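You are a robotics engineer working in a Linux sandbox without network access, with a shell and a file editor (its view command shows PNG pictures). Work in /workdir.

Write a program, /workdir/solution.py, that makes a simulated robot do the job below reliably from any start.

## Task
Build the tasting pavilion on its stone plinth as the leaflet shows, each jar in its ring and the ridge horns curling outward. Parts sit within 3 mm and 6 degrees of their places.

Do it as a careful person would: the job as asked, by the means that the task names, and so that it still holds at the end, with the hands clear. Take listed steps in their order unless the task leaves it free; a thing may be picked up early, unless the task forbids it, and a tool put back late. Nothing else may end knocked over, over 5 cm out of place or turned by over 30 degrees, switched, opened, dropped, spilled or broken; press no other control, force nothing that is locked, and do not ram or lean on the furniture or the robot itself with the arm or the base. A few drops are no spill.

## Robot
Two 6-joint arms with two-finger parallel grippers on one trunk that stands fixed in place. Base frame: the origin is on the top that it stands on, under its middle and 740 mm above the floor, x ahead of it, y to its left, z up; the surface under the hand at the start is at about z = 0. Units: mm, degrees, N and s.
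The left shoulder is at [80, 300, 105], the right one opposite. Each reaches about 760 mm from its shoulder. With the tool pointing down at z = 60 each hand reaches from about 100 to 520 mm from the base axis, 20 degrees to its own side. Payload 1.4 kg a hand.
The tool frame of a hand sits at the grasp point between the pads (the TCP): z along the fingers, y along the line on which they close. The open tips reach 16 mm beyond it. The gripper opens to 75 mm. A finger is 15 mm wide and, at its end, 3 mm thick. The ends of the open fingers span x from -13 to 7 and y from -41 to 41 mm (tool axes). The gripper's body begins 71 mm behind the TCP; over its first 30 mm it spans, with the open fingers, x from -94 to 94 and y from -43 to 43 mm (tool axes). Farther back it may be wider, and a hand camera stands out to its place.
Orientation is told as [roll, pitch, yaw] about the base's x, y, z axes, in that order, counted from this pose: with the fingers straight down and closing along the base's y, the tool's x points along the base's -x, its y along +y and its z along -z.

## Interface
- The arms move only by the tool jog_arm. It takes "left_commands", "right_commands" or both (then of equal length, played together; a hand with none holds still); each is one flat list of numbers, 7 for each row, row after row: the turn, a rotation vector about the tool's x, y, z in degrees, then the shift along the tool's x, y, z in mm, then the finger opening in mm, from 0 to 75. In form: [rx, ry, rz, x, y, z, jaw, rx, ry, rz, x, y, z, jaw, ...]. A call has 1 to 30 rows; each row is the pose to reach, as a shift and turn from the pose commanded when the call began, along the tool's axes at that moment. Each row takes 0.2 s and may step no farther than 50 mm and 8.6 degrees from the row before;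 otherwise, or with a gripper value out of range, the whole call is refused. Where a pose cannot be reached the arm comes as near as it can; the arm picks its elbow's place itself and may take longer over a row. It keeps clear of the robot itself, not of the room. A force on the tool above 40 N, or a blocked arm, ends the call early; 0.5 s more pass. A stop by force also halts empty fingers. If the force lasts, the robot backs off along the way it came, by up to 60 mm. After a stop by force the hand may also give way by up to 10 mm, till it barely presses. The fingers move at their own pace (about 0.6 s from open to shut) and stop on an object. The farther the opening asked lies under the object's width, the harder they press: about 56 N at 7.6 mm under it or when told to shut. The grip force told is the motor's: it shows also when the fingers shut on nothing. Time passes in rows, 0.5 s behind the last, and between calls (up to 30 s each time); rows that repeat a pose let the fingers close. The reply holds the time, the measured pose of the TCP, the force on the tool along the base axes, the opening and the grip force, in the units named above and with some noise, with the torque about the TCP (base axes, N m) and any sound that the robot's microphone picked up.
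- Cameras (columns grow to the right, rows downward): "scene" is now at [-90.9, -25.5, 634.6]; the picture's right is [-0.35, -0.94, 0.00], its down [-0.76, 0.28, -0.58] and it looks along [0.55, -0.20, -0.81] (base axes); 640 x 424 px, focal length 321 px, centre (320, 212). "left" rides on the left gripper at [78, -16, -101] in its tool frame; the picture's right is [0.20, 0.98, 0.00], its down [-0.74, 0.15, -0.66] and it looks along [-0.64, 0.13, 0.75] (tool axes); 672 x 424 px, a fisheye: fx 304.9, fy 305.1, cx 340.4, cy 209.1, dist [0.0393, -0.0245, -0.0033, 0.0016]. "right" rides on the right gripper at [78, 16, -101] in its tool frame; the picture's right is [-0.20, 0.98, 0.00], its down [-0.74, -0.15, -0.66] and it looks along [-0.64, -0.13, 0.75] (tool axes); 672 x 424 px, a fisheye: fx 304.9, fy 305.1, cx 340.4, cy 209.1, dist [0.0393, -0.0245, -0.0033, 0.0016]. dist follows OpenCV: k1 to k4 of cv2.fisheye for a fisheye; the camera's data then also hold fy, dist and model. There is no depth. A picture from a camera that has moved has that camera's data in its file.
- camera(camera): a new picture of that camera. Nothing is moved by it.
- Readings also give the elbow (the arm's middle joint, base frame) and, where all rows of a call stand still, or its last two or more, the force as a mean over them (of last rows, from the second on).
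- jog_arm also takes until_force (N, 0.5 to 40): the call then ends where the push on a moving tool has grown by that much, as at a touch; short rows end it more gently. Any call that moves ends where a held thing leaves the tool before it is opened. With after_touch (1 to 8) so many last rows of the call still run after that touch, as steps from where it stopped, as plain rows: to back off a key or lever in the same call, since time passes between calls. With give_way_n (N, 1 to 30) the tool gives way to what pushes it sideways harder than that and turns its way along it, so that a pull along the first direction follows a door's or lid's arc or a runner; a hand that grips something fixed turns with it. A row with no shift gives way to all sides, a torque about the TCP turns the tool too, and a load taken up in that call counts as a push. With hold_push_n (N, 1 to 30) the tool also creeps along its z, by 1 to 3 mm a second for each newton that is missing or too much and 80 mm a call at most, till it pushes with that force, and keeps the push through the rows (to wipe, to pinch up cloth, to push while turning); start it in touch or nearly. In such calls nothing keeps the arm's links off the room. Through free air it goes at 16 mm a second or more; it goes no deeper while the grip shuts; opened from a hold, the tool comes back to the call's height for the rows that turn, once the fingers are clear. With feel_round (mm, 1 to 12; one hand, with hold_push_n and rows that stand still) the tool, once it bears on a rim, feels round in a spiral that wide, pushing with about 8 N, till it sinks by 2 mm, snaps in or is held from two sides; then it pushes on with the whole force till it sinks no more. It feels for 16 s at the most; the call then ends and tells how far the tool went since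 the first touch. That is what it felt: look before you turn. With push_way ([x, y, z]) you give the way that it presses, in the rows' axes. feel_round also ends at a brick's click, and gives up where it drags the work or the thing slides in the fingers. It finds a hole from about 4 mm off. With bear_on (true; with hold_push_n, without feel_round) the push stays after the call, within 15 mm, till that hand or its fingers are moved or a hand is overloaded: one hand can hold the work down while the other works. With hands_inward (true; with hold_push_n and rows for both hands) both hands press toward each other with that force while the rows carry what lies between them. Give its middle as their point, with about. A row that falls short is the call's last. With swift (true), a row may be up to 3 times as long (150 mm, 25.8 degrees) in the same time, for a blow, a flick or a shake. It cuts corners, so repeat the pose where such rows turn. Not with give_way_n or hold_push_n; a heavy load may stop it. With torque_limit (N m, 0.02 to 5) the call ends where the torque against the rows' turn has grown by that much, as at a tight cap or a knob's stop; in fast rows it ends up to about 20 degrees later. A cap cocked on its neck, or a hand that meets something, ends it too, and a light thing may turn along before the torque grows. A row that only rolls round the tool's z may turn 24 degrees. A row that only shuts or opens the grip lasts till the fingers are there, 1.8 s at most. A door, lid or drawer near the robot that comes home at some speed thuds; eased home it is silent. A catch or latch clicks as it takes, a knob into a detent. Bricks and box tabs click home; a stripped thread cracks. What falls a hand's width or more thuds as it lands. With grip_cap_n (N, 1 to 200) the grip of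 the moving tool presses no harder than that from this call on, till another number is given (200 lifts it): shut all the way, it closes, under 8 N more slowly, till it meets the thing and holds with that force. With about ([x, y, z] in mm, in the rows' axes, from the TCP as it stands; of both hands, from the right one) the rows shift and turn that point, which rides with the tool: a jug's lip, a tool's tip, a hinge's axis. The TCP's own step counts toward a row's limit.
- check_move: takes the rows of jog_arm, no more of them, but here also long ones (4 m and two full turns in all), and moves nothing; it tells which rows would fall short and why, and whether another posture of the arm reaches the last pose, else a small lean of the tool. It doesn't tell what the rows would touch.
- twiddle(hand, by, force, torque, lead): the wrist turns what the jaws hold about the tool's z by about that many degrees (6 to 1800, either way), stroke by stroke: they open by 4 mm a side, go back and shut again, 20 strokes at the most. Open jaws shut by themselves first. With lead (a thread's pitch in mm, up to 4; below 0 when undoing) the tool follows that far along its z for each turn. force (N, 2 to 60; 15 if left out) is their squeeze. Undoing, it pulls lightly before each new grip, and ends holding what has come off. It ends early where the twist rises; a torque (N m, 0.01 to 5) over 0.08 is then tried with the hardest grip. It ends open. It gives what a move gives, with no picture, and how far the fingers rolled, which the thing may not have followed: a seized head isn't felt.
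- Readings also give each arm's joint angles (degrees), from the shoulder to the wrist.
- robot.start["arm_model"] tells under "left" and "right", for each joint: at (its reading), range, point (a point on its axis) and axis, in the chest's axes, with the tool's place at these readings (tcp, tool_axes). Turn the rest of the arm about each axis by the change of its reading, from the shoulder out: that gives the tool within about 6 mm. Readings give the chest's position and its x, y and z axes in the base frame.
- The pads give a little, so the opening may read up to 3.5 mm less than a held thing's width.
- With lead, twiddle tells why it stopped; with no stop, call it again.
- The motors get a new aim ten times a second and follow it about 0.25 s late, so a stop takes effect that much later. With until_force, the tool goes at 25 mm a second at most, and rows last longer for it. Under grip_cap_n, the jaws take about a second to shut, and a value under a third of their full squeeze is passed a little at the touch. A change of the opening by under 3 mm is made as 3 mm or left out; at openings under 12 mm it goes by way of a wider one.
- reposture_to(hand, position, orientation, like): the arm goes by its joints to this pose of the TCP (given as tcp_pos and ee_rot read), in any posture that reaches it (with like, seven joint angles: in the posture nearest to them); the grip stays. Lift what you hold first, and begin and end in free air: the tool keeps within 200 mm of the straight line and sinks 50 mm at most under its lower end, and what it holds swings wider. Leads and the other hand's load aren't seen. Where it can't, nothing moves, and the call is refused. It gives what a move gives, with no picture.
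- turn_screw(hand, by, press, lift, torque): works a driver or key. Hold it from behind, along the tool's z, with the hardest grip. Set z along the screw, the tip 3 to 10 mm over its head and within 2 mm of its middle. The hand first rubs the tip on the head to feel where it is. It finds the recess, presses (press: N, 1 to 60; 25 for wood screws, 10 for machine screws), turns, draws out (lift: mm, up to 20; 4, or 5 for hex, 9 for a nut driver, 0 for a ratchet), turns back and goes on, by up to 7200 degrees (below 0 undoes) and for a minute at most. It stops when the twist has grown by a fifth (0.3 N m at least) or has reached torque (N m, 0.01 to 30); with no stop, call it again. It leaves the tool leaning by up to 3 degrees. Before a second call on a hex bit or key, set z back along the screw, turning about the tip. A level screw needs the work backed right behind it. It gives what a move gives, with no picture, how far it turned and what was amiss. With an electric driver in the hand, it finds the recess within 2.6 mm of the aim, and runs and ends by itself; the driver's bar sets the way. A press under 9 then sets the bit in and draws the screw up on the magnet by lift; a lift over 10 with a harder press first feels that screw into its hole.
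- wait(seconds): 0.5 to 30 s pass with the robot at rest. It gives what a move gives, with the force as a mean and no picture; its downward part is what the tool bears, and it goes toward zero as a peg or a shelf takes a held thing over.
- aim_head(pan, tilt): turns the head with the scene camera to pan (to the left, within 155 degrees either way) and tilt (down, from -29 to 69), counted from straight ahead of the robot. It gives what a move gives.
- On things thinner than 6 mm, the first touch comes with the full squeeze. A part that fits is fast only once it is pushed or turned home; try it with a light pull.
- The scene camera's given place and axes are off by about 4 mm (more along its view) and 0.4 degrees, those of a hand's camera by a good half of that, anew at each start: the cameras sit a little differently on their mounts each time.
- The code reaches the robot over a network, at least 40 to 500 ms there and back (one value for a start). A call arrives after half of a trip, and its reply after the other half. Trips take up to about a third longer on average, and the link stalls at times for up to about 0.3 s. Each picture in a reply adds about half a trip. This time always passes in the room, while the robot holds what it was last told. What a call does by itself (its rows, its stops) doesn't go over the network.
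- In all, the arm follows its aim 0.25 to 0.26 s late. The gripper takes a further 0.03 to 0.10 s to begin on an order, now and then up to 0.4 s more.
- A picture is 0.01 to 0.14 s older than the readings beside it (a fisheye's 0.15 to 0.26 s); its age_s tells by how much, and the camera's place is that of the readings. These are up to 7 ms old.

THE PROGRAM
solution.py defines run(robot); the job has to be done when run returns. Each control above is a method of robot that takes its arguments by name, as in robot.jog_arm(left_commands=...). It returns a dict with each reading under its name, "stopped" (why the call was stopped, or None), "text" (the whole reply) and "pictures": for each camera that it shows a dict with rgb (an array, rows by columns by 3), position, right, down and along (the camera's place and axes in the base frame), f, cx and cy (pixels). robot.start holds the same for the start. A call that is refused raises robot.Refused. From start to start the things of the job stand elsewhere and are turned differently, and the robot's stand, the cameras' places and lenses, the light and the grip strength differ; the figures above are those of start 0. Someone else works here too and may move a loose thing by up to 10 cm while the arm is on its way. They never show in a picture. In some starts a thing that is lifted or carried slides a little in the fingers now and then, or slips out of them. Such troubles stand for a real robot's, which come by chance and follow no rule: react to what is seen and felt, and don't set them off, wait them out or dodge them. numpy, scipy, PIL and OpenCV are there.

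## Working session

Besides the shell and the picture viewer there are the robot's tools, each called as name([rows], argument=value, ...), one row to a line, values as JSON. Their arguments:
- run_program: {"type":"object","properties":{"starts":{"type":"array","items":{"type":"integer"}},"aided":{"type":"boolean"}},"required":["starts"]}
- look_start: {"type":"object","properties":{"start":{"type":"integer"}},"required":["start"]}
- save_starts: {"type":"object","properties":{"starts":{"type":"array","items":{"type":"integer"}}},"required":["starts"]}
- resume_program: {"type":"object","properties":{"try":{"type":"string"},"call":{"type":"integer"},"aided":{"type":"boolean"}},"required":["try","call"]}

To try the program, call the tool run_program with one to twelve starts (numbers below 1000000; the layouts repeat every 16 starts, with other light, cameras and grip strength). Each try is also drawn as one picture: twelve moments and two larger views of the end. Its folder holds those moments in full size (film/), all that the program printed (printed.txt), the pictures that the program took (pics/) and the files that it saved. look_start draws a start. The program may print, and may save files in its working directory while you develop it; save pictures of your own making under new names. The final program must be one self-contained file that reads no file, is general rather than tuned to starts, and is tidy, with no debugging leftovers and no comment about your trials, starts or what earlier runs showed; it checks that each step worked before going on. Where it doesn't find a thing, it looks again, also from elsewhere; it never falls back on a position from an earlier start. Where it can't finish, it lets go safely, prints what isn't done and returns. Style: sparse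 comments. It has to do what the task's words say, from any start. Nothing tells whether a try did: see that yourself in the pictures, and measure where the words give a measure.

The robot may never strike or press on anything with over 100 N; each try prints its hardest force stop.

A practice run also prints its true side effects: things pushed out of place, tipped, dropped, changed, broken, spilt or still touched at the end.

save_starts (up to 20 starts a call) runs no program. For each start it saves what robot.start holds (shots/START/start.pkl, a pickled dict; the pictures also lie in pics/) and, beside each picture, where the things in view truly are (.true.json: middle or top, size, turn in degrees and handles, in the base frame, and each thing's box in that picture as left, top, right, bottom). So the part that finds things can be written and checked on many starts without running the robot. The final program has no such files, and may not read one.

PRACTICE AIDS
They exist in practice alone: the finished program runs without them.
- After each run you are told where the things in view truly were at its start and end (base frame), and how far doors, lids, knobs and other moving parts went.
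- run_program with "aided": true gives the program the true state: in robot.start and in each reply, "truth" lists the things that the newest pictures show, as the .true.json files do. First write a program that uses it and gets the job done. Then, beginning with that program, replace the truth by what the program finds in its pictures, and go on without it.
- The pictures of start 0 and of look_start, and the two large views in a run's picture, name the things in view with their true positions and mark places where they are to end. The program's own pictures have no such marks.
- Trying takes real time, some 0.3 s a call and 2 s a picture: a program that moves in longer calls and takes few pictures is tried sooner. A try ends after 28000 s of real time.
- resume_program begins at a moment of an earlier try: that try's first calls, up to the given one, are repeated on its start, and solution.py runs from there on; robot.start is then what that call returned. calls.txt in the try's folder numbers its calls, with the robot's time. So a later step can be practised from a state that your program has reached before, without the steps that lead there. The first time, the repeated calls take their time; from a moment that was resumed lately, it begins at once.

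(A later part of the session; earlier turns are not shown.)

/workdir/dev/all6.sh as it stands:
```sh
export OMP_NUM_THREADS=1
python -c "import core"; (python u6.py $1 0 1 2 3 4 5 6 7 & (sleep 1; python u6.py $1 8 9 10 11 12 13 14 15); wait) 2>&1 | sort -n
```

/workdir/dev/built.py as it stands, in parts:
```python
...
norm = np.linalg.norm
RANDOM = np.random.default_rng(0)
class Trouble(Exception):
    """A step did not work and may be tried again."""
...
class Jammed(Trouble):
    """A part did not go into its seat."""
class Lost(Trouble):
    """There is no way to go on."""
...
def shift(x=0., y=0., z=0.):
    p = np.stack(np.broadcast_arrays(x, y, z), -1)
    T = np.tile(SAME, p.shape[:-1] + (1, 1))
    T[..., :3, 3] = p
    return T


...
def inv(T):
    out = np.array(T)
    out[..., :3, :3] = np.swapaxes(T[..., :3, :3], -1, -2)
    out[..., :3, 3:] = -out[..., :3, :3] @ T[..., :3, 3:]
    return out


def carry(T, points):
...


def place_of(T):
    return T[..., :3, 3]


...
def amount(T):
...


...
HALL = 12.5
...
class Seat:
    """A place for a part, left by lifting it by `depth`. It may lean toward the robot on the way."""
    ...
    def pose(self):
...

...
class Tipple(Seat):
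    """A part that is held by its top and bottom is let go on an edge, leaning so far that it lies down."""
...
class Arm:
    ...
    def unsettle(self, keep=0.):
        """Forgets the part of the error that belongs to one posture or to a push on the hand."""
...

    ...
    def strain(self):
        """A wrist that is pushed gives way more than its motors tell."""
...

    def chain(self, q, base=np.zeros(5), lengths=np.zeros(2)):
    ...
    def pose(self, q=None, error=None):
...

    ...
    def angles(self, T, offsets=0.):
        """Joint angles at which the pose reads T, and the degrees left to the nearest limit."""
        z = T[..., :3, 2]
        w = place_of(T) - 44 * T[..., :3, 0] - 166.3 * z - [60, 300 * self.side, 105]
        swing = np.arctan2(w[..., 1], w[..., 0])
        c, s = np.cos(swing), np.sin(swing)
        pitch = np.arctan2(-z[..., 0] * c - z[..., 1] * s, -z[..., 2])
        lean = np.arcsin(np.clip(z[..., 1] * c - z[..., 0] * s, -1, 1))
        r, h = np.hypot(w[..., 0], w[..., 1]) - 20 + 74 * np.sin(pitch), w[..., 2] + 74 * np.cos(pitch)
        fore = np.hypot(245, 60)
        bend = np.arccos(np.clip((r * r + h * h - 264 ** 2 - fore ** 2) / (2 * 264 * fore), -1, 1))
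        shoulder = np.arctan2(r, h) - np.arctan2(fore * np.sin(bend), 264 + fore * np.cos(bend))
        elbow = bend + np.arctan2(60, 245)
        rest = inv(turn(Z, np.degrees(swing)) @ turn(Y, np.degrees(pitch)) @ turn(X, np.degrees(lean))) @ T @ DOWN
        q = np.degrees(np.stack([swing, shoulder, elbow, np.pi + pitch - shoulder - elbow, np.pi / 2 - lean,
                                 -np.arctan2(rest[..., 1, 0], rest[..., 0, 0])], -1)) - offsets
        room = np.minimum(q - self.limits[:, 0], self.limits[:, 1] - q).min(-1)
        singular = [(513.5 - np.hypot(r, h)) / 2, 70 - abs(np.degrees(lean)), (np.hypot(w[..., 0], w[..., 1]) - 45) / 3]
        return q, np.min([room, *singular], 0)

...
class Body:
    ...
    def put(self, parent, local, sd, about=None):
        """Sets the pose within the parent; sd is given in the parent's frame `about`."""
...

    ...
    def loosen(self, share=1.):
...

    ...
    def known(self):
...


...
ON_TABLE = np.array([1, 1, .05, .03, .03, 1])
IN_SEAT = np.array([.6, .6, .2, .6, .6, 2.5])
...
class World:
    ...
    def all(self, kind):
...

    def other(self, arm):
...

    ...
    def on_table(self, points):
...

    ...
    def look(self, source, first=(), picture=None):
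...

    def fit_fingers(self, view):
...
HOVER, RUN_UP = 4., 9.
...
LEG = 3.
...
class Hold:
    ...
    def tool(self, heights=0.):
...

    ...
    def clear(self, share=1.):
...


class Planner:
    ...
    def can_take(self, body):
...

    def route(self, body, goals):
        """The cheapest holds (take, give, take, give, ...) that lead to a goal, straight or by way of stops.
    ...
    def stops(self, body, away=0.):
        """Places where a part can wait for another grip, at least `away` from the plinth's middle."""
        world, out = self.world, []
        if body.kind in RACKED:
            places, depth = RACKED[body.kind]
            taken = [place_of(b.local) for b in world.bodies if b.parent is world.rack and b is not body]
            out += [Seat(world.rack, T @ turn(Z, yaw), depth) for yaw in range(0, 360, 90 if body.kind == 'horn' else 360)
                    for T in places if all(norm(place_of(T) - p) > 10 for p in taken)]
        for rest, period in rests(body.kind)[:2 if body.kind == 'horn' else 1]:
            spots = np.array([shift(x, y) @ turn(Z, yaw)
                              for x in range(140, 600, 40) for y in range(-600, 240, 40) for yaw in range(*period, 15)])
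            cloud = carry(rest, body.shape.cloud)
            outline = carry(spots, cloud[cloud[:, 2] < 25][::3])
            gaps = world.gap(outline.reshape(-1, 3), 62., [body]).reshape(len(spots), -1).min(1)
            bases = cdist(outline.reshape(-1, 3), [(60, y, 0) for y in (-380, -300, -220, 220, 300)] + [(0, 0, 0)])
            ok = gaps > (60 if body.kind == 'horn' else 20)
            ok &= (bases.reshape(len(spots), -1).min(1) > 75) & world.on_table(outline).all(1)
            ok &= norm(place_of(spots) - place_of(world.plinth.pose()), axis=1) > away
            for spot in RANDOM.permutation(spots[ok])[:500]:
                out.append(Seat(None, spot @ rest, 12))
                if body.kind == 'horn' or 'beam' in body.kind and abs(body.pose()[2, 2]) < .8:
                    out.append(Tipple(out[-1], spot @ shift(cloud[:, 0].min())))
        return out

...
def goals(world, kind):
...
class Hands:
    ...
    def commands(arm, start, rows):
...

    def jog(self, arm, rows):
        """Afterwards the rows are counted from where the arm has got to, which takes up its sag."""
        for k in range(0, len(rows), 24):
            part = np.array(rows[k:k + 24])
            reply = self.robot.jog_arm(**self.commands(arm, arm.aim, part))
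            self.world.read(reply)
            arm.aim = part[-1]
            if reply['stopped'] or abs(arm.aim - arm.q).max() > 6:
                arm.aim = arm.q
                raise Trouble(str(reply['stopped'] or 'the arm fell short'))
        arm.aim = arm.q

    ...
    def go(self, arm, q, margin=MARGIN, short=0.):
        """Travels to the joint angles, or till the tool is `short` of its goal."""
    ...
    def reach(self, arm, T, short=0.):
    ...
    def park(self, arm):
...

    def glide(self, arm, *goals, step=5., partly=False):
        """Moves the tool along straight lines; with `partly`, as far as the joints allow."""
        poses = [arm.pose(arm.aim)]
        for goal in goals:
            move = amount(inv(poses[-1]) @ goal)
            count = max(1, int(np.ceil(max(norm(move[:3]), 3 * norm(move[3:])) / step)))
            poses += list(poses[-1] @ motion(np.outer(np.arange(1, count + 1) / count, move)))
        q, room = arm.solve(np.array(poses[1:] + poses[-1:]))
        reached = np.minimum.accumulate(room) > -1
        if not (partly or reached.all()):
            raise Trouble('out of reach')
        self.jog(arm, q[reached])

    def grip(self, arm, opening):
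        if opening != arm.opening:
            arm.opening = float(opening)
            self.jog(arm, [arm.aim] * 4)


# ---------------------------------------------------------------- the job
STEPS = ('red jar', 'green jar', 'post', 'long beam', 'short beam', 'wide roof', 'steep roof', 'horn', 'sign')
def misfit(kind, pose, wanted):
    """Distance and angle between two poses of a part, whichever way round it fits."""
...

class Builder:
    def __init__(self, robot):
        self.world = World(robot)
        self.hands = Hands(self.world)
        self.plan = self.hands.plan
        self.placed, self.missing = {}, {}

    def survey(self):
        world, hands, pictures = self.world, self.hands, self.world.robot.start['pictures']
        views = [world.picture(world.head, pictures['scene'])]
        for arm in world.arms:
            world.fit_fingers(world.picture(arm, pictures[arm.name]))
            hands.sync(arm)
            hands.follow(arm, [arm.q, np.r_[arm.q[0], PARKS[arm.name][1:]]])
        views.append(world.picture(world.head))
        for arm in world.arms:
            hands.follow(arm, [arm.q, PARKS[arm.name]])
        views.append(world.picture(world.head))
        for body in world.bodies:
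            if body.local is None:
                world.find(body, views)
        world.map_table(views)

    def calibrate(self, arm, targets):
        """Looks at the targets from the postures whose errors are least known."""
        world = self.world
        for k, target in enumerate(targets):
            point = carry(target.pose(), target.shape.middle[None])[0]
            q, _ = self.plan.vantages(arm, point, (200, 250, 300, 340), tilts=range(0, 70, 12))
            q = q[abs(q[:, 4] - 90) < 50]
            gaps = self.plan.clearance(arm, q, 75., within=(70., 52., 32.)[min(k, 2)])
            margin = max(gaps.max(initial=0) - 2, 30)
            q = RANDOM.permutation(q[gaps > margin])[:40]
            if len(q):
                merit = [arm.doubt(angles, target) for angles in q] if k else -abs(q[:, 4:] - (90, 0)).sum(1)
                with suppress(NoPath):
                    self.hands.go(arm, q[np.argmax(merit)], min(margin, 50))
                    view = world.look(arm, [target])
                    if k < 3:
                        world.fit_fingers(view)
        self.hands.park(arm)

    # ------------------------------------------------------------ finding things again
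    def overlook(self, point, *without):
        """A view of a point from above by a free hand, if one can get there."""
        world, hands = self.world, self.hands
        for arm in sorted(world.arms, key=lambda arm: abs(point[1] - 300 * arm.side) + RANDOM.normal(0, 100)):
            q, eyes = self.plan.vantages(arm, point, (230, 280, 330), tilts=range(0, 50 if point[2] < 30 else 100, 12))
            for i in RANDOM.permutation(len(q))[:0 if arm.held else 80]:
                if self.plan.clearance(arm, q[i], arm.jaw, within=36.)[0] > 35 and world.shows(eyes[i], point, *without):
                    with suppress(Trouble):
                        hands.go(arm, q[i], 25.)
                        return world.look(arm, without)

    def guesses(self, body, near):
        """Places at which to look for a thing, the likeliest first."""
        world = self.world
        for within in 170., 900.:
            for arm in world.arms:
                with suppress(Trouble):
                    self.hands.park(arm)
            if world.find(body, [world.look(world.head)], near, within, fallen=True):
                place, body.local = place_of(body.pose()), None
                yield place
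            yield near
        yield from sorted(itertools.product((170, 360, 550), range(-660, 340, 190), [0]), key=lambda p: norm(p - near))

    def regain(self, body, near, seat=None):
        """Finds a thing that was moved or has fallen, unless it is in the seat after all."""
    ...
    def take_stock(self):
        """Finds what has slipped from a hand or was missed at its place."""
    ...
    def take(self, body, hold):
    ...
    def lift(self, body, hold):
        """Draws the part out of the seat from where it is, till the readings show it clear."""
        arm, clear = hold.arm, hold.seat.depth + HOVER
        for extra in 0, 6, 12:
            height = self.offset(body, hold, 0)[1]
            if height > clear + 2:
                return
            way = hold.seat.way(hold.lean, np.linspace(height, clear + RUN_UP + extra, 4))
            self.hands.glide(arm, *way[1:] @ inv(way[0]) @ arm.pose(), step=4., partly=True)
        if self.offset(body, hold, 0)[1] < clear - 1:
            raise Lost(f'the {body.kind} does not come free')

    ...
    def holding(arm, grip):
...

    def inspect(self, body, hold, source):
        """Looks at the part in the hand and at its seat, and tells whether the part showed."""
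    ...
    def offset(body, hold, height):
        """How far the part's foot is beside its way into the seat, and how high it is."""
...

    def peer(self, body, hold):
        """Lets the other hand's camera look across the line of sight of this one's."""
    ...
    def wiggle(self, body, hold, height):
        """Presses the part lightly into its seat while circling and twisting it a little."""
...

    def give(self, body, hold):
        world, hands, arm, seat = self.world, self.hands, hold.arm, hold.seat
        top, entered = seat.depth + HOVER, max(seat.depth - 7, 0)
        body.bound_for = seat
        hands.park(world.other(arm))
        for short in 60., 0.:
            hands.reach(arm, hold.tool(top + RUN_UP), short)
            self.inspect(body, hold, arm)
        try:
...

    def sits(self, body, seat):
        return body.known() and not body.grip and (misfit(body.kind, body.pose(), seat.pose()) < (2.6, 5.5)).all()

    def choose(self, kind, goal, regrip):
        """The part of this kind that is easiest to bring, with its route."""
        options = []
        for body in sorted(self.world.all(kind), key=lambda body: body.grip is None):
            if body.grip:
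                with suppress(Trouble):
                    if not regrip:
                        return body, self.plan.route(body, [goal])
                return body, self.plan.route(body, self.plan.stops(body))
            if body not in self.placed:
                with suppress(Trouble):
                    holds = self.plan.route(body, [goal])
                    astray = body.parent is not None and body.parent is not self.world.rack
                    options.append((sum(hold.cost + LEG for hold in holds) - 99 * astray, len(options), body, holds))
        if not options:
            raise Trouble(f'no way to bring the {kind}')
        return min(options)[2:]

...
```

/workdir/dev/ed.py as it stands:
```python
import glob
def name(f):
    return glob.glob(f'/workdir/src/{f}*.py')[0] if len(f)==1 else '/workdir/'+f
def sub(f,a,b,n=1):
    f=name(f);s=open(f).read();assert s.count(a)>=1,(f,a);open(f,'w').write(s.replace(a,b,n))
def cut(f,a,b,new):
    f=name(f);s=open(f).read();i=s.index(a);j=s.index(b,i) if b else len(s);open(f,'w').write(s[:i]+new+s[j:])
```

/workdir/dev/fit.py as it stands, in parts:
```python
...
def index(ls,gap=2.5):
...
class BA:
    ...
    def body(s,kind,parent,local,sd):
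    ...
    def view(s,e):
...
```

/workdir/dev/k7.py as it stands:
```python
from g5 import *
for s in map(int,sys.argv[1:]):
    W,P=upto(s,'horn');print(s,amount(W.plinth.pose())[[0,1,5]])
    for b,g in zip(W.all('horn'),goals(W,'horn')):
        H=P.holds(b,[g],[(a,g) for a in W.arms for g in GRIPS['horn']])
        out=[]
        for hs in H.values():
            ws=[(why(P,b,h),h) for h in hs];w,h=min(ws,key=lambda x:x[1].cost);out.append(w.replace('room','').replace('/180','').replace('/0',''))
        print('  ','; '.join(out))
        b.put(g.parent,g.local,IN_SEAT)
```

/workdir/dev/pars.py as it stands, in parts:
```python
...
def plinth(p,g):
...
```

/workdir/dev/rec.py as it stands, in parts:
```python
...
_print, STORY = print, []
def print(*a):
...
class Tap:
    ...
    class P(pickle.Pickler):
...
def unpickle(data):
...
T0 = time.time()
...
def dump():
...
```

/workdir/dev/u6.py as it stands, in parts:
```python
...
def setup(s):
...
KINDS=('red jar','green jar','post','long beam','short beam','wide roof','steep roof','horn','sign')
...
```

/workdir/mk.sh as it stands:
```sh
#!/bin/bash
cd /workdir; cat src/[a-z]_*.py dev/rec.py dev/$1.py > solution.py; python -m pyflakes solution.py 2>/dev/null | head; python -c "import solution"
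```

```bash
cd /workdir/dev; cat > e7.py <<'E'
from ed import *
sub('c','70 - abs(np.degrees(lean))','76 - abs(np.degrees(lean))')
cut('f',"            ok = gaps > (60","        return out\n\n    def vantages",'''            ok = gaps > (35 if body.kind == 'horn' else 20)
            ok &= (bases.reshape(len(spots), -1).min(1) > 75) & world.on_table(outline).all(1)
            ok &= norm(place_of(spots) - place_of(world.plinth.pose()), axis=1) > away
            for i in RANDOM.permutation(np.flatnonzero(ok))[:700]:
                out.append(Seat(None, spots[i] @ rest, 12))
                out[-1].cost = (62 - gaps[i]) / 20
                if body.kind == 'horn' or 'beam' in body.kind and abs(body.pose()[2, 2]) < .8:
                    out.append(Tipple(out[-1], spots[i] @ shift(cloud[:, 0].min())))
''')
sub('g',"            if reply['stopped'] or abs(arm.aim - arm.q).max() > 6:","""            behind = amount(inv(arm.chain(arm.q)[5]) @ arm.chain(arm.aim)[5])
            if reply['stopped'] or norm(behind[:3]) > 30 or norm(behind[3:]) > 7:""")
E
python e7.py; bash all6.sh horn; python k7.py 11
```

```text
0 1 horn: r12:7/0 r12:3/0; horn: r1:-0/0 r1:0/-90 r16:3/-90 r16:5/180
1 2 horn: l6:0/0 l6:5@371,-55l45 r23:4@371,-55 r23:3/0; horn: l5:-1/0 l5:6@145,-216l45 r27:4@145,-216 r27:4/180
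2 4 horn: l6:0/0 l6:2/90 l5:0/90 l5:6@127,-52l45 r23:4@127,-52 r23:3/0 (2s); horn: l5:-0/0 l5:0/90 l15:4/90 l15:8/180l6
3 2 horn: l6:0/0 l6:5@283,1l45 r22:6@283,1 r22:6/0; horn: l5:-1/0 l5:5@353,-52l45 r27:5@353,-52 r27:5/180
4 1 horn: r11:5/0 r11:3/0; horn: r1:-0/0 r1:0/-90 r17:4/-90 r17:5/180
5 3 horn: r1:-1/0 r1:1/90 r12:4/90 r12:3/0; horn: r1:-1/0 r1:1/90 l15:4/90 l15:8/180l6
6 3 horn: l6:0/0 l6:6@125,-48l45 r23:5@125,-48 r23:3/0; horn: l5:-1/0 l5:1/90 l15:3/90 l15:8/180l6
7 1 horn: r11:4/0 r11:4/0; horn: r1:-0/0 r1:0/-90 r17:4/-90 r17:4/180
8 3 horn: r1:-1/0 r1:5@193,-428l45 r23:4@193,-428 r23:3/0; horn: r1:-1/0 r1:1/-90 r18:5/-90 r18:6/180
9 3 horn: l5:-0/0 l5:4@295,-16l45 r23:5@295,-16 r23:8/0; horn: l5:-0/0 l5:-0/90 l15:4/90 l15:6/180l3
10 1 horn: r13:6/0 r13:3/0; horn: l5:-0/0 l5:-0/90 l15:5/90 l15:4/180
11 4 horn: l5:-0/0 l5:0/90 r5:0/90 r5:4@125,-568l45 r21:6@125,-568 r21:7/0 (3s); horn: r1:-0/0 r1:5@165,-529l45 r25:6@165,-529 r25:8/180
12 3 horn: l5:-0/0 l5:4@331,-15l45 r23:4@331,-15 r23:3/0; horn: r1:-1/0 r1:1/-90 r18:5/-90 r18:6/180
13 1 horn: r12:6/0 r12:3/0; horn: r1:-0/0 r1:0/-90 r16:3/-90 r16:5/180
14 4 horn: l5:-0/0 l5:7@352,27l45 r23:4@352,27 r23:8/0 (3s); horn: l5:-0/0 l5:0/90 l15:4/90 l15:6/180l3
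15 1 horn: r10:4/0 r10:3/0; horn: r1:-0/0 r1:1/-90 r18:4/-90 r18:6/180
11 [ 257. -250.    0.]
   r9:12l6 2@4 4.7(handF-steeproof)@0; r10:6 6@4 4.7(handF-steeproof)@0; r11:5 13@4 4.7(handF-steeproof)@0; r12:4 20@4 4.7(handF-steeproof)@0; r13:5 15@0 4.7(handF-steeproof)@0; r20:8 13@0 4.7(handF-steeproof)@0; r21:8 9@2 4.8(handF-steeproof)@0; r22:10 3@3 4.8(handF-steeproof)@0
   r19:7 5@4 4.7(handF-steeproof)@0; r25:9 6@2 4.8(handF-steeproof)@0; r26:inf 2@3 4.8(handF-steeproof)@0; r27:inf 2@3 4.9(handF-steeproof)@0; l18:10l6 4@0 4.7(handF-steeproof)@0; l19:8l6 7@0 4.7(handF-steeproof)@0; l24:11l6 7@0 4.7(handF-steeproof)@0; l25:10l3 6@4 4.8(handF-steeproof)@0; l26:10 4@3 4.8(handF-steeproof)@0
```

```bash
cd /workdir/dev; cat > e8.py <<'E'
from ed import *
cut('h','    def give(self, body, hold):','    def sits(self','''    def lower(self, body, hold):
        """Lets the part down by stages, with a wiggle where it sticks."""
        hands, arm, seat = self.hands, hold.arm, hold.seat
        top, wiggles = seat.depth + HOVER, 0
        for aim in np.linspace(top, -.8, int(np.ceil(top / 8)) + 1)[1:]:
            hands.glide(arm, hold.tool(aim), step=2.5)
            side, height = self.offset(body, hold, aim)
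            while seat.parent and height > aim + 3.2:
                wiggles += 1
                if wiggles > 2 or side > 6:
                    raise Jammed(f'the {body.kind} did not go in')
                self.wiggle(body, hold, height - 3)
                side, height = self.offset(body, hold, aim)
        for _ in range(2):
            if self.offset(body, hold, 0)[1] > .4:
                hands.glide(arm, hold.tool(-1.5), step=2.5)
        if seat.parent:
            arm.strain()
            self.world.look(arm, [body, seat.parent])
            if self.offset(body, hold, 0)[1] > max(2.5, .3 * seat.depth):
                raise Jammed(f'the {body.kind} did not go home')

    def give(self, body, hold):
        world, hands, arm, seat = self.world, self.hands, hold.arm, hold.seat
        top = seat.depth + HOVER
        body.bound_for = seat
        hands.park(world.other(arm))
        for short in 60., 0.:
            hands.reach(arm, hold.tool(top + RUN_UP), short)
            self.inspect(body, hold, arm)
        try:
            if seat.parent:
                hands.glide(arm, hold.tool(top + 3), step=3.)
                self.inspect(body, hold, world.head)
                self.inspect(body, hold, arm)
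                self.peer(body, hold)
            for _ in range(6):
                if self.offset(body, hold, top)[0] < (.5 if seat.parent else 2):
                    break
                hands.glide(arm, hold.tool(top + RUN_UP), hold.tool(top), step=3.)
            self.lower(body, hold)
        except Trouble:
            if self.holding(arm, body.grip):
                self.lift(body, hold)
            arm.unsettle()
            raise
        self.release(body, hold)

    def release(self, body, hold):
        hands, arm, seat = self.hands, hold.arm, hold.seat
        arm.held = body.grip = None
        sd = IN_SEAT if seat.parent else ON_TABLE * ((6, 6, 1, 1, 1, 20) if isinstance(seat, Tipple) else 1)
        body.put(seat.parent, seat.local @ hold.fold, sd)
        body.depth = seat.depth
        self.missing[body] = place_of(body.pose()), body.seat()
        hands.grip(arm, hold.grip.opening)
        if isinstance(seat, (Slot, Tipple)):
            hands.glide(arm, hold.last(), step=2., partly=True)
        hands.glide(arm, hold.clear(.3), hold.clear(), step=4., partly=True)
        arm.unsettle()
        for source in arm, self.world.head:
            match = self.world.look(source, [body]).matches[body]
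            if match.used and match.size > 12:
                del self.missing[body]
                return

''')
cut('h','    def choose(self',None,'''    def choose(self, bodies, seats, regrip):
        """The one of these parts that is easiest to bring to one of the seats, with its route."""
        options = []
        for body in sorted(bodies, key=lambda body: body.grip is None):
            if body.grip:
                with suppress(Trouble):
                    if not regrip:
                        return body, self.plan.route(body, seats)
                return body, self.plan.route(body, self.plan.stops(body))
            with suppress(Trouble):
                holds = self.plan.route(body, seats)
                astray = body.parent is not None and body.parent is not self.world.rack
                options.append((sum(hold.cost + LEG for hold in holds) - 99 * astray, len(options), body, holds))
        if not options:
            raise Trouble(f'no way to bring the {bodies[0].kind}')
        return min(options)[2:]

    def bring(self, bodies, seats, done):
        """Moves one of the parts toward the seats till it is `done`, starting afresh after each trouble."""
        troubles, failures = 0, self.plan.failures
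        failures.clear()
        for _ in range(40):
            body = hold = None
            try:
                self.take_stock()
                for body in bodies:
                    if body.known() and not body.grip and done(body):
                        return body
                body, (take, give, *later) = self.choose(bodies, seats, regrip=troubles > 2)
                hold = take or give
                if take:
                    self.take(body, take)
                    failures[take.arm, take.grip] += .5
                    troubles = 0
                else:
                    self.give(body, give)
                    for hold in later[:1]:
                        failures[hold.arm, hold.grip] += .5
            except Lost:
                raise
            except Trouble as trouble:
                print(f'{trouble}; trying again')
                troubles += 1
                if isinstance(trouble, Missing):
                    self.missing[trouble.body] = place_of(trouble.body.pose()), trouble.body.seat()
                elif hold:
                    failures[hold.arm, hold.grip] += 1
                if isinstance(trouble, Jammed):
                    body.loosen(.2)
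        raise Lost(f'the {bodies[0].kind} would not go into its place')

    def fill(self, kind, goal):
        spare = [body for body in self.world.all(kind) if body not in self.placed]
        self.placed[self.bring(spare, [goal], lambda body: sits(body, goal))] = goal

    # ------------------------------------------------------------ the whole

    def walled_in(self, body, kind):
        """Whether the body could not be taken once the parts of that kind are in their places."""
        parts = self.world.all(kind)
        saved = [(part.parent, part.local) for part in parts]
        for part, goal in zip(parts, goals(self.world, kind)):
            part.parent, part.local = goal.parent, goal.local
        free = self.plan.can_take(body)
        for part, state in zip(parts, saved):
            part.parent, part.local = state
        return not free

    def make_room(self, kind):
        """Moves later parts aside while they can still be reached."""
        plinth = place_of(self.world.plinth.pose())
        for body in self.world.bodies:
            if body.kind in STEPS[STEPS.index(kind) + 1:] and body.parent is None and self.walled_in(body, kind):
                was = place_of(body.pose())
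                if norm(was - plinth) < 300 and self.plan.can_take(body):
                    self.bring([body], self.plan.stops(body, 300.), lambda body: norm(place_of(body.pose()) - was) > 30)

    def prepare(self):
        world = self.world
        self.survey()
        for body in world.bodies:
            if not body.known() and body is not world.leaflet:
                self.regain(body, np.array([350., -150, 0]))
        right, left = world.arms
        self.calibrate(right, [world.plinth] * 4 + [world.rack, world.all('wide roof')[0], world.plinth])
        self.calibrate(left, [world.rack, world.plinth] * 3)

    def audit(self):
        """Looks at the pavilion from several sides, and returns the parts that are not seen in their places."""
        world, views = self.world, []
        for point in carry(world.plinth.pose(), np.array([(HALL, 0, 265), (-82, 0, 45), (HALL, 0, 265)])):
            views.append(self.overlook(point, *self.placed))
            self.stand_back()
        views.append(world.look(world.head))
        wrong = []
        for body, goal in self.placed.items():
            seen = [view.matches[body].used for view in views if view and body in view.matches
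                    and view.matches[body].size > 20]
            if not sits(body, goal, (3, 6)) or len(seen) > 1 and not any(seen):
                wrong.append(body)
        return wrong

    def build(self):
        for kind in STEPS:
            self.make_room(kind)
            for goal in goals(self.world, kind):
                self.fill(kind, goal)
        for last in False, True:
            wrong = self.audit()
            loose = {body: self.placed.pop(body) for body in wrong if body.kind in ('horn', 'sign')}
            if last or not loose:
                return wrong
            for body, goal in loose.items():
                self.missing[body] = place_of(body.pose()), body.seat()
            for body, goal in loose.items():
                self.fill(body.kind, goal)

    def stand_back(self):
        """Sets down whatever is still held, and takes the hands clear."""
        for arm in self.world.arms:
            with suppress(Trouble):
                if arm.held:
                    self.bring([arm.held], self.plan.stops(arm.held), lambda body: True)
        for arm in self.world.arms * 3:
            with suppress(Trouble):
                self.hands.park(arm)


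def run(robot):
    builder = Builder(robot)
    try:
        builder.prepare()
        wrong = builder.build()
        print('Not seen in place: ' + ', '.join(body.kind for body in wrong) if wrong else 'The pavilion is built.')
    except Trouble as trouble:
        left = [body.kind for body in builder.world.bodies if body.kind in STEPS and body not in builder.placed]
        print(f'Stopped: {trouble}. Not done: {", ".join(sorted(left, key=STEPS.index))}.')
    builder.stand_back()
''')
cut('h','    def sits(self','    def choose(','')
sub('h','''

class Builder:''','''

def sits(body, seat, within=(2.6, 5.5)):
    return (misfit(body.kind, body.pose(), seat.pose()) < within).all()


class Builder:''')
sub('h','''                with suppress(NoPath):
                    self.hands.go(arm, q[np.argmax''','''                with suppress(Trouble):
                    self.hands.go(arm, q[np.argmax''')
sub('h','''                        world.fit_fingers(view)
        self.hands.park(arm)
''','''                        world.fit_fingers(view)
        self.stand_back()
''')
cut('h','''            for arm in world.arms:
                with suppress(Trouble):
                    self.hands.park(arm)
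            if world.find''','            if world.find','''            self.hands.retire()
''')
sub('h','''        for arm in self.world.arms * 3:
            with suppress(Trouble):
                self.hands.park(arm)
''','''        self.hands.retire()
''')
sub('h','''                        world.fit_fingers(view)
        self.stand_back()''','''                        world.fit_fingers(view)
        self.hands.retire()''')
sub('h','''            views.append(self.overlook(point, *self.placed))
            self.stand_back()''','''            views.append(self.overlook(point, *self.placed))
            self.hands.retire()''')
sub('g','''    def glide(self''','''    def retire(self):
        for arm in self.world.arms * 3:
            with suppress(Trouble):
                self.park(arm)

    def glide(self''')
sub('g','''            reply = self.robot.jog_arm(**self.commands(arm, arm.aim, part))
''','''            try:
                reply = self.robot.jog_arm(**self.commands(arm, arm.aim, part))
            except self.robot.Refused as refusal:
                raise Trouble(str(refusal)) from None
''')
sub('g','''            arm.opening = float(opening)
            self.jog(arm, [arm.aim] * 4)''','''            arm.opening = float(opening)
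            for _ in range(3):
                with suppress(Trouble):
                    return self.jog(arm, [arm.aim] * 4)''')
E
python e8.py; cd ..; cat > dev/full.py <<'E'


_run = run
def run(robot):
    tap = Tap(robot)
    try:
        _run(tap)
        print('DONE', tap.n, tap.clock, round(time.time() - T0), [l for l in STORY if l.startswith(('Stopped', 'Not seen', 'The pav'))])
    except Exception:
        open('trace.txt', 'w').write(traceback.format_exc()); print('FAILED', traceback.format_exc().split('\n')[-2])
    dump()
E
cat > dev/resume.py <<'E'


def run(robot):
    import base64, zlib
    B, first = unpickle(zlib.decompress(base64.b85decode(CHECKPOINT)))
    B.world.robot = B.hands.robot = tap = Tap(robot)
    tap.n = CALL
    fill, room = B.fill, B.make_room
    Builder.fill = lambda s, kind, goal: any(b.kind == kind and sits(b, goal, (5, 10)) for b in B.placed) or fill(kind, goal)
    Builder.make_room = lambda s, kind: any(b.kind == kind for b in B.placed) or room(kind)
    try:
        print('DONE', [b.kind for b in B.build()], tap.n, tap.clock, round(time.time() - T0))
        B.stand_back()
    except Exception:
        open('trace.txt', 'w').write(traceback.format_exc()); print('FAILED', traceback.format_exc().split('\n')[-2])
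    dump()
E
./mk.sh full; cd dev; cat > k10.py <<'E'
from g5 import *
for s in range(16):
    W=setup(s);B=Builder.__new__(Builder);B.world=W;B.plan=P=Planner(W);out=[];t=time.time()
    for kind in KINDS:
        for b in W.bodies:
            if b.kind in STEPS[STEPS.index(kind)+1:] and b.parent is None and B.walled_in(b,kind):out.append((kind,b.kind,P.can_take(b),round(norm(place_of(b.pose()-W.plinth.pose())))))
        for b,g in zip(W.all(kind),goals(W,kind)):b.put(g.parent,g.local,IN_SEAT)
    print(s,out,round(time.time()-t,1))
E
python k10.py
```

```text
0 [] 0.6
1 [] 0.6
2 [] 0.6
3 [] 0.6
4 [] 0.7
5 [] 0.7
6 [] 0.6
7 [] 1.6
8 [] 0.6
9 [] 0.6
10 [] 0.8
11 [('red jar', 'long beam', False, 293), ('green jar', 'long beam', False, 293)] 2.8
12 [] 0.6
13 [] 0.6
14 [] 0.7
15 [('wide roof', 'steep roof', True, 210)] 0.9
```

```bash
cd /workdir/dev; cat > e9.py <<'E'
from ed import *
sub('h','''            raise Lost(f'the {body.kind} does not come free')''','''            self.release(body, hold)
            raise Trouble(f'the {body.kind} does not come free')''')
sub('h','''        for arm in self.world.arms:
            with suppress(Trouble):
                if arm.held:''','''        self.missing.clear()
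        for arm in self.world.arms:
            with suppress(Trouble):
                if arm.held:''')
E
python e9.py; cd ..; ./mk.sh full
```

```text
(no output)
```

run_program(starts=[31,43,34,35,17,36])

```text
start 31: the program ran to its end; ended at 1276 s after 659 calls; force stops 0; side effects: none; picture: runs/017_start31/film.png
truly, at the start (base frame, mm): teak post middle [356.0, 232.0, 79.0], turned -98.0 degrees; teak post middle [347.0, 172.0, 79.0], turned -98.0 degrees; teak post middle [339.0, 113.0, 79.0], turned -98.0 degrees; teak post middle [330.0, 54.0, 79.0], turned -98.0 degrees; jam tasting jar middle [498.0, -353.0, 32.0], turned 26.0 degrees; choco tasting jar middle [486.0, -547.0, 32.0], turned 5.0 degrees; long beam middle [110.0, 59.0, 6.0], turned 92.0 degrees; long beam middle [507.0, 255.0, 6.0], turned 81.0 degrees; short beam middle [431.0, 19.0, 6.0], turned -71.0 degrees; short beam middle [520.0, -52.0, 6.0], turned -110.0 degrees; wide roof middle [244.0, -476.0, 31.0], turned -164.0 degrees; steep roof middle [517.0, -209.0, 37.0], turned -179.0 degrees; ridge horn middle [286.0, 100.0, 27.0], turned -98.0 degrees; ridge horn middle [278.0, 46.0, 27.0], turned -98.0 degrees; tasting sign middle [299.0, 210.0, 35.0], turned -98.0 degrees; stone plinth middle [307.0, -200.0, 21.0], turned -90.0 degrees
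truly, at the end (base frame, mm): teak post middle [272.0, -130.0, 89.0], turned 180.0 degrees; teak post middle [272.0, -270.0, 89.0], turned -180.0 degrees; teak post middle [368.0, -130.0, 89.0], turned -180.0 degrees; teak post middle [368.0, -270.0, 89.0], turned -180.0 degrees; jam tasting jar middle [320.0, -172.0, 52.0], turned 56.0 degrees; choco tasting jar middle [320.0, -227.0, 52.0], turned 62.0 degrees; long beam middle [271.0, -200.0, 141.0], turned -90.0 degrees; short beam middle [321.0, -129.0, 153.0], turned -180.0 degrees; wide roof middle [320.0, -200.0, 168.0], turned -90.0 degrees; steep roof middle [320.0, -199.0, 224.0], turned 91.0 degrees; ridge horn middle [321.0, -229.0, 266.0], turned -92.0 degrees; ridge horn middle [264.0, 6.0, 4.0], turned -122.0 degrees; tasting sign middle [300.0, 211.0, 35.0], turned -99.0 degrees
DONE 659 1276.3 1312 ['Stopped: the horn would not go into its place. Not done: horn, sign.']

start 43: the program ran to its end; ended at 1721 s after 837 calls; force stops 0; side effects: none; picture: runs/017_start43/film.png
truly, at the start (base frame, mm): teak post middle [255.0, 172.0, 79.0], turned -91.0 degrees; teak post middle [253.0, 112.0, 79.0], turned -91.0 degrees; teak post middle [252.0, 52.0, 79.0], turned -91.0 degrees; teak post middle [250.0, -8.0, 79.0], turned -91.0 degrees; jam tasting jar middle [318.0, -431.0, 32.0], turned -128.0 degrees; choco tasting jar middle [468.0, -570.0, 32.0], turned 58.0 degrees; long beam middle [304.0, 39.0, 6.0], turned -91.0 degrees; long beam middle [103.0, -100.0, 6.0], turned 106.0 degrees; short beam middle [350.0, 154.0, 6.0], turned -87.0 degrees; short beam middle [498.0, -264.0, 6.0], turned -158.0 degrees; wide roof middle [144.0, -545.0, 31.0],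 turned -12.0 degrees; steep roof middle [445.0, -381.0, 37.0], turned -118.0 degrees; ridge horn middle [201.0, 33.0, 27.0], turned -91.0 degrees; ridge horn middle [200.0, -22.0, 27.0], turned -91.0 degrees; tasting sign middle [201.0, 143.0, 35.0], turned -91.0 degrees; leaflet middle [485.0, 132.0, 133.0], turned -92.0 degrees
truly, at the end (base frame, mm): teak post middle [222.0, -321.0, 89.0], turned -180.0 degrees; teak post middle [222.0, -180.0, 89.0], turned -180.0 degrees; jam tasting jar middle [270.0, -223.0, 52.0], turned -100.0 degrees; choco tasting jar middle [270.0, -276.0, 52.0], turned 136.0 degrees; wide roof middle [270.0, -250.0, 168.0], turned 89.0 degrees; steep roof middle [270.0, -250.0, 224.0], turned -92.0 degrees; ridge horn middle [271.0, -221.0, 266.0], turned 88.0 degrees; tasting sign middle [201.0, 142.0, 35.0], turned -92.0 degrees
DONE 837 1720.9 1969 ['Stopped: the horn would not go into its place. Not done: horn, sign.']

start 34: the program ran to its end; ended at 1541 s after 766 calls; force stops 0; side effects: none; picture: runs/017_start34/film.png
truly, at the start (base frame, mm): teak post middle [271.0, 175.0, 79.0], turned -89.0 degrees; teak post middle [272.0, 115.0, 79.0], turned -89.0 degrees; teak post middle [273.0, 55.0, 79.0], turned -89.0 degrees; teak post middle [274.0, -5.0, 79.0], turned -89.0 degrees; jam tasting jar middle [570.0, -485.0, 32.0], turned -7.0 degrees; choco tasting jar middle [471.0, -301.0, 32.0], turned -52.0 degrees; long beam middle [346.0, 78.0, 6.0], turned -73.0 degrees; long beam middle [416.0, 82.0, 6.0], turned -89.0 degrees; short beam middle [161.0, -87.0, 6.0], turned -82.0 degrees; short beam middle [358.0, 282.0, 6.0], turned 142.0 degrees; wide roof middle [389.0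, -554.0, 31.0], turned 178.0 degrees; steep roof middle [620.0, -349.0, 37.0], turned -52.0 degrees; ridge horn middle [223.0, 34.0, 27.0], turned -89.0 degrees; ridge horn middle [224.0, -21.0, 27.0], turned -89.0 degrees; tasting sign middle [219.0, 144.0, 35.0], turned -89.0 degrees; stone plinth middle [307.0, -200.0, 21.0], turned -90.0 degrees
truly, at the end (base frame, mm): teak post middle [272.0, -130.0, 89.0], turned 180.0 degrees; teak post middle [272.0, -270.0, 89.0], turned -180.0 degrees; teak post middle [368.0, -130.0, 89.0], turned 180.0 degrees; teak post middle [368.0, -270.0, 89.0], turned -180.0 degrees; jam tasting jar middle [320.0, -172.0, 52.0], turned 34.0 degrees; choco tasting jar middle [320.0, -226.0, 52.0], turned -7.0 degrees; long beam middle [368.0, -200.0, 141.0], turned -90.0 degrees; long beam middle [272.0, -200.0, 141.0], turned -90.0 degrees; short beam middle [320.0, -270.0, 153.0], turned 180.0 degrees; short beam middle [320.0, -130.0, 153.0], turned 0.0 degrees; wide roof middle [321.0, -200.0, 168.0], turned -90.0 degrees; steep roof middle [321.0, -199.0, 224.0], turned -90.0 degrees; ridge horn middle [321.0, -228.0, 266.0], turned -88.0 degrees; ridge horn middle [321.0, -170.0, 266.0], turned 90.0 degrees; tasting sign middle [225.0, -199.0, 45.0], turned -90.0 degrees
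DONE 766 1541.0 1639 ['The pavilion is built.']

start 35: the program ran to its end; ended at 1569 s after 688 calls; force stops 0; side effects: none; picture: runs/017_start35/film.png
truly, at the start (base frame, mm): teak post middle [178.0, 86.0, 79.0], turned -72.0 degrees; teak post middle [197.0, 29.0, 79.0], turned -72.0 degrees; teak post middle [215.0, -28.0, 79.0], turned -72.0 degrees; teak post middle [233.0, -85.0, 79.0], turned -72.0 degrees; jam tasting jar middle [413.0, -427.0, 32.0], turned 136.0 degrees; choco tasting jar middle [539.0, -323.0, 32.0], turned -171.0 degrees; long beam middle [172.0, 191.0, 6.0], turned -154.0 degrees; long beam middle [339.0, 35.0, 6.0], turned -92.0 degrees; short beam middle [380.0, -54.0, 6.0], turned 88.0 degrees; short beam middle [455.0, -297.0, 6.0], turned -78.0 degrees; wide roof middle [225.0, -656.0, 31.0], turned 137.0 degrees; steep roof middle [463.0, -597.0, 37.0], turned 52.0 degrees; ridge horn middle [174.0, -63.0, 27.0], turned -72.0 degrees; ridge horn middle [190.0, -115.0, 27.0], turned -72.0 degrees; tasting sign middle [137.0, 41.0, 35.0], turned -72.0 degrees; stone plinth middle [257.0, -300.0, 21.0], turned -90.0 degrees
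truly, at the end (base frame, mm): teak post middle [222.0, -370.0, 89.0], turned -180.0 degrees; teak post middle [222.0, -230.0, 89.0], turned -180.0 degrees; teak post middle [318.0, -230.0, 89.0], turned -90.0 degrees; jam tasting jar middle [270.0, -272.0, 52.0], turned 167.0 degrees; choco tasting jar middle [271.0, -327.0, 52.0], turned -154.0 degrees; long beam middle [223.0, -300.0, 141.0], turned 90.0 degrees; long beam middle [318.0, -300.0, 141.0], turned 90.0 degrees; wide roof middle [270.0, -299.0, 168.0], turned -90.0 degrees; steep roof middle [271.0, -299.0, 224.0], turned 90.0 degrees; ridge horn middle [302.0, -49.0, 4.0], turned -134.0 degrees; ridge horn middle [271.0, -270.0, 266.0], turned 90.0 degrees; tasting sign middle [137.0, 41.0, 35.0], turned -73.0 degrees
DONE 688 1568.7 1732 ['Stopped: the horn would not go into its place. Not done: horn, sign.']

start 17: the program ran to its end; ended at 1577 s after 706 calls; force stops 0; side effects: none; picture: runs/017_start17/film.png
truly, at the start (base frame, mm): teak post middle [183.0, 133.0, 79.0], turned -67.0 degrees; teak post middle [207.0, 78.0, 79.0], turned -67.0 degrees; teak post middle [230.0, 22.0, 79.0], turned -67.0 degrees; teak post middle [253.0, -33.0, 79.0], turned -67.0 degrees; jam tasting jar middle [456.0, -680.0, 32.0], turned -173.0 degrees; choco tasting jar middle [662.0, -479.0, 32.0], turned -90.0 degrees; long beam middle [383.0, -9.0, 6.0], turned 75.0 degrees; long beam middle [511.0, -271.0, 6.0], turned -68.0 degrees; short beam middle [510.0, 73.0, 6.0], turned -68.0 degrees; short beam middle [416.0, 211.0, 6.0], turned -118.0 degrees; wide roof middle [193.0, -551.0, 31.0], turned -78.0 degrees; steep roof middle [444.0, -501.0, 37.0], turned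 -116.0 degrees; ridge horn middle [192.0, -16.0, 27.0], turned -67.0 degrees; ridge horn middle [213.0, -66.0, 27.0], turned -67.0 degrees; tasting sign middle [146.0, 85.0, 35.0], turned -67.0 degrees; stone plinth middle [307.0, -250.0, 21.0], turned -90.0 degrees
truly, at the end (base frame, mm): teak post middle [272.0, -180.0, 89.0], turned 180.0 degrees; teak post middle [272.0, -320.0, 89.0], turned 180.0 degrees; teak post middle [368.0, -180.0, 89.0], turned -91.0 degrees; jam tasting jar middle [321.0, -223.0, 52.0], turned -113.0 degrees; choco tasting jar middle [320.0, -278.0, 52.0], turned -45.0 degrees; long beam middle [369.0, -251.0, 141.0], turned 90.0 degrees; long beam middle [272.0, -250.0, 141.0], turned 90.0 degrees; wide roof middle [321.0, -250.0, 168.0], turned -90.0 degrees; steep roof middle [321.0, -250.0, 224.0], turned -89.0 degrees; ridge horn middle [139.0, -204.0, 4.0], turned -155.0 degrees; ridge horn middle [321.0, -220.0, 266.0], turned 93.0 degrees; tasting sign middle [146.0, 84.0, 35.0], turned -67.0 degrees
DONE 706 1577.3 1586 ['Stopped: the horn would not go into its place. Not done: horn, sign.']

start 36: the program ran to its end; ended at 1503 s after 745 calls; force stops 0; side effects: none; picture: runs/017_start36/film.png
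truly, at the start (base frame, mm): teak post middle [265.0, 108.0, 79.0], turned -92.0 degrees; teak post middle [263.0, 48.0, 79.0], turned -92.0 degrees; teak post middle [261.0, -12.0, 79.0], turned -92.0 degrees; teak post middle [260.0, -72.0, 79.0], turned -92.0 degrees; jam tasting jar middle [539.0, -675.0, 32.0], turned -168.0 degrees; choco tasting jar middle [547.0, -493.0, 32.0], turned 117.0 degrees; long beam middle [391.0, 15.0, 6.0], turned 72.0 degrees; long beam middle [221.0, 251.0, 6.0], turned -163.0 degrees; short beam middle [455.0, 35.0, 6.0], turned -89.0 degrees; short beam middle [511.0, 88.0, 6.0], turned -90.0 degrees; wide roof middle [324.0, -594.0, 31.0], turned -61.0 degrees; steep roof middle [501.0, -251.0, 37.0], turned -159.0 degrees; ridge horn middle [211.0, -31.0, 27.0], turned -92.0 degrees; ridge horn middle [209.0, -86.0, 27.0], turned -92.0 degrees; tasting sign middle [211.0, 80.0, 35.0], turned -92.0 degrees; stone plinth middle [307.0, -250.0, 21.0], turned -90.0 degrees
truly, at the end (base frame, mm): teak post middle [272.0, -180.0, 89.0], turned -180.0 degrees; teak post middle [272.0, -320.0, 89.0], turned -180.0 degrees; teak post middle [368.0, -180.0, 89.0], turned 180.0 degrees; jam tasting jar middle [321.0, -223.0, 52.0], turned -120.0 degrees; choco tasting jar middle [320.0, -277.0, 52.0], turned 176.0 degrees; long beam middle [368.0, -250.0, 141.0], turned 90.0 degrees; long beam middle [272.0, -250.0, 141.0], turned 90.0 degrees; wide roof middle [321.0, -251.0, 168.0], turned -90.0 degrees; steep roof middle [322.0, -251.0, 224.0], turned -90.0 degrees; ridge horn middle [139.0, -210.0, 4.0], turned -165.0 degrees; ridge horn middle [322.0, -222.0, 266.0], turned 91.0 degrees; tasting sign middle [211.0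, 80.0, 35.0], turned -92.0 degrees
DONE 745 1502.5 1561 ['Stopped: the horn would not go into its place. Not done: horn, sign.']
```

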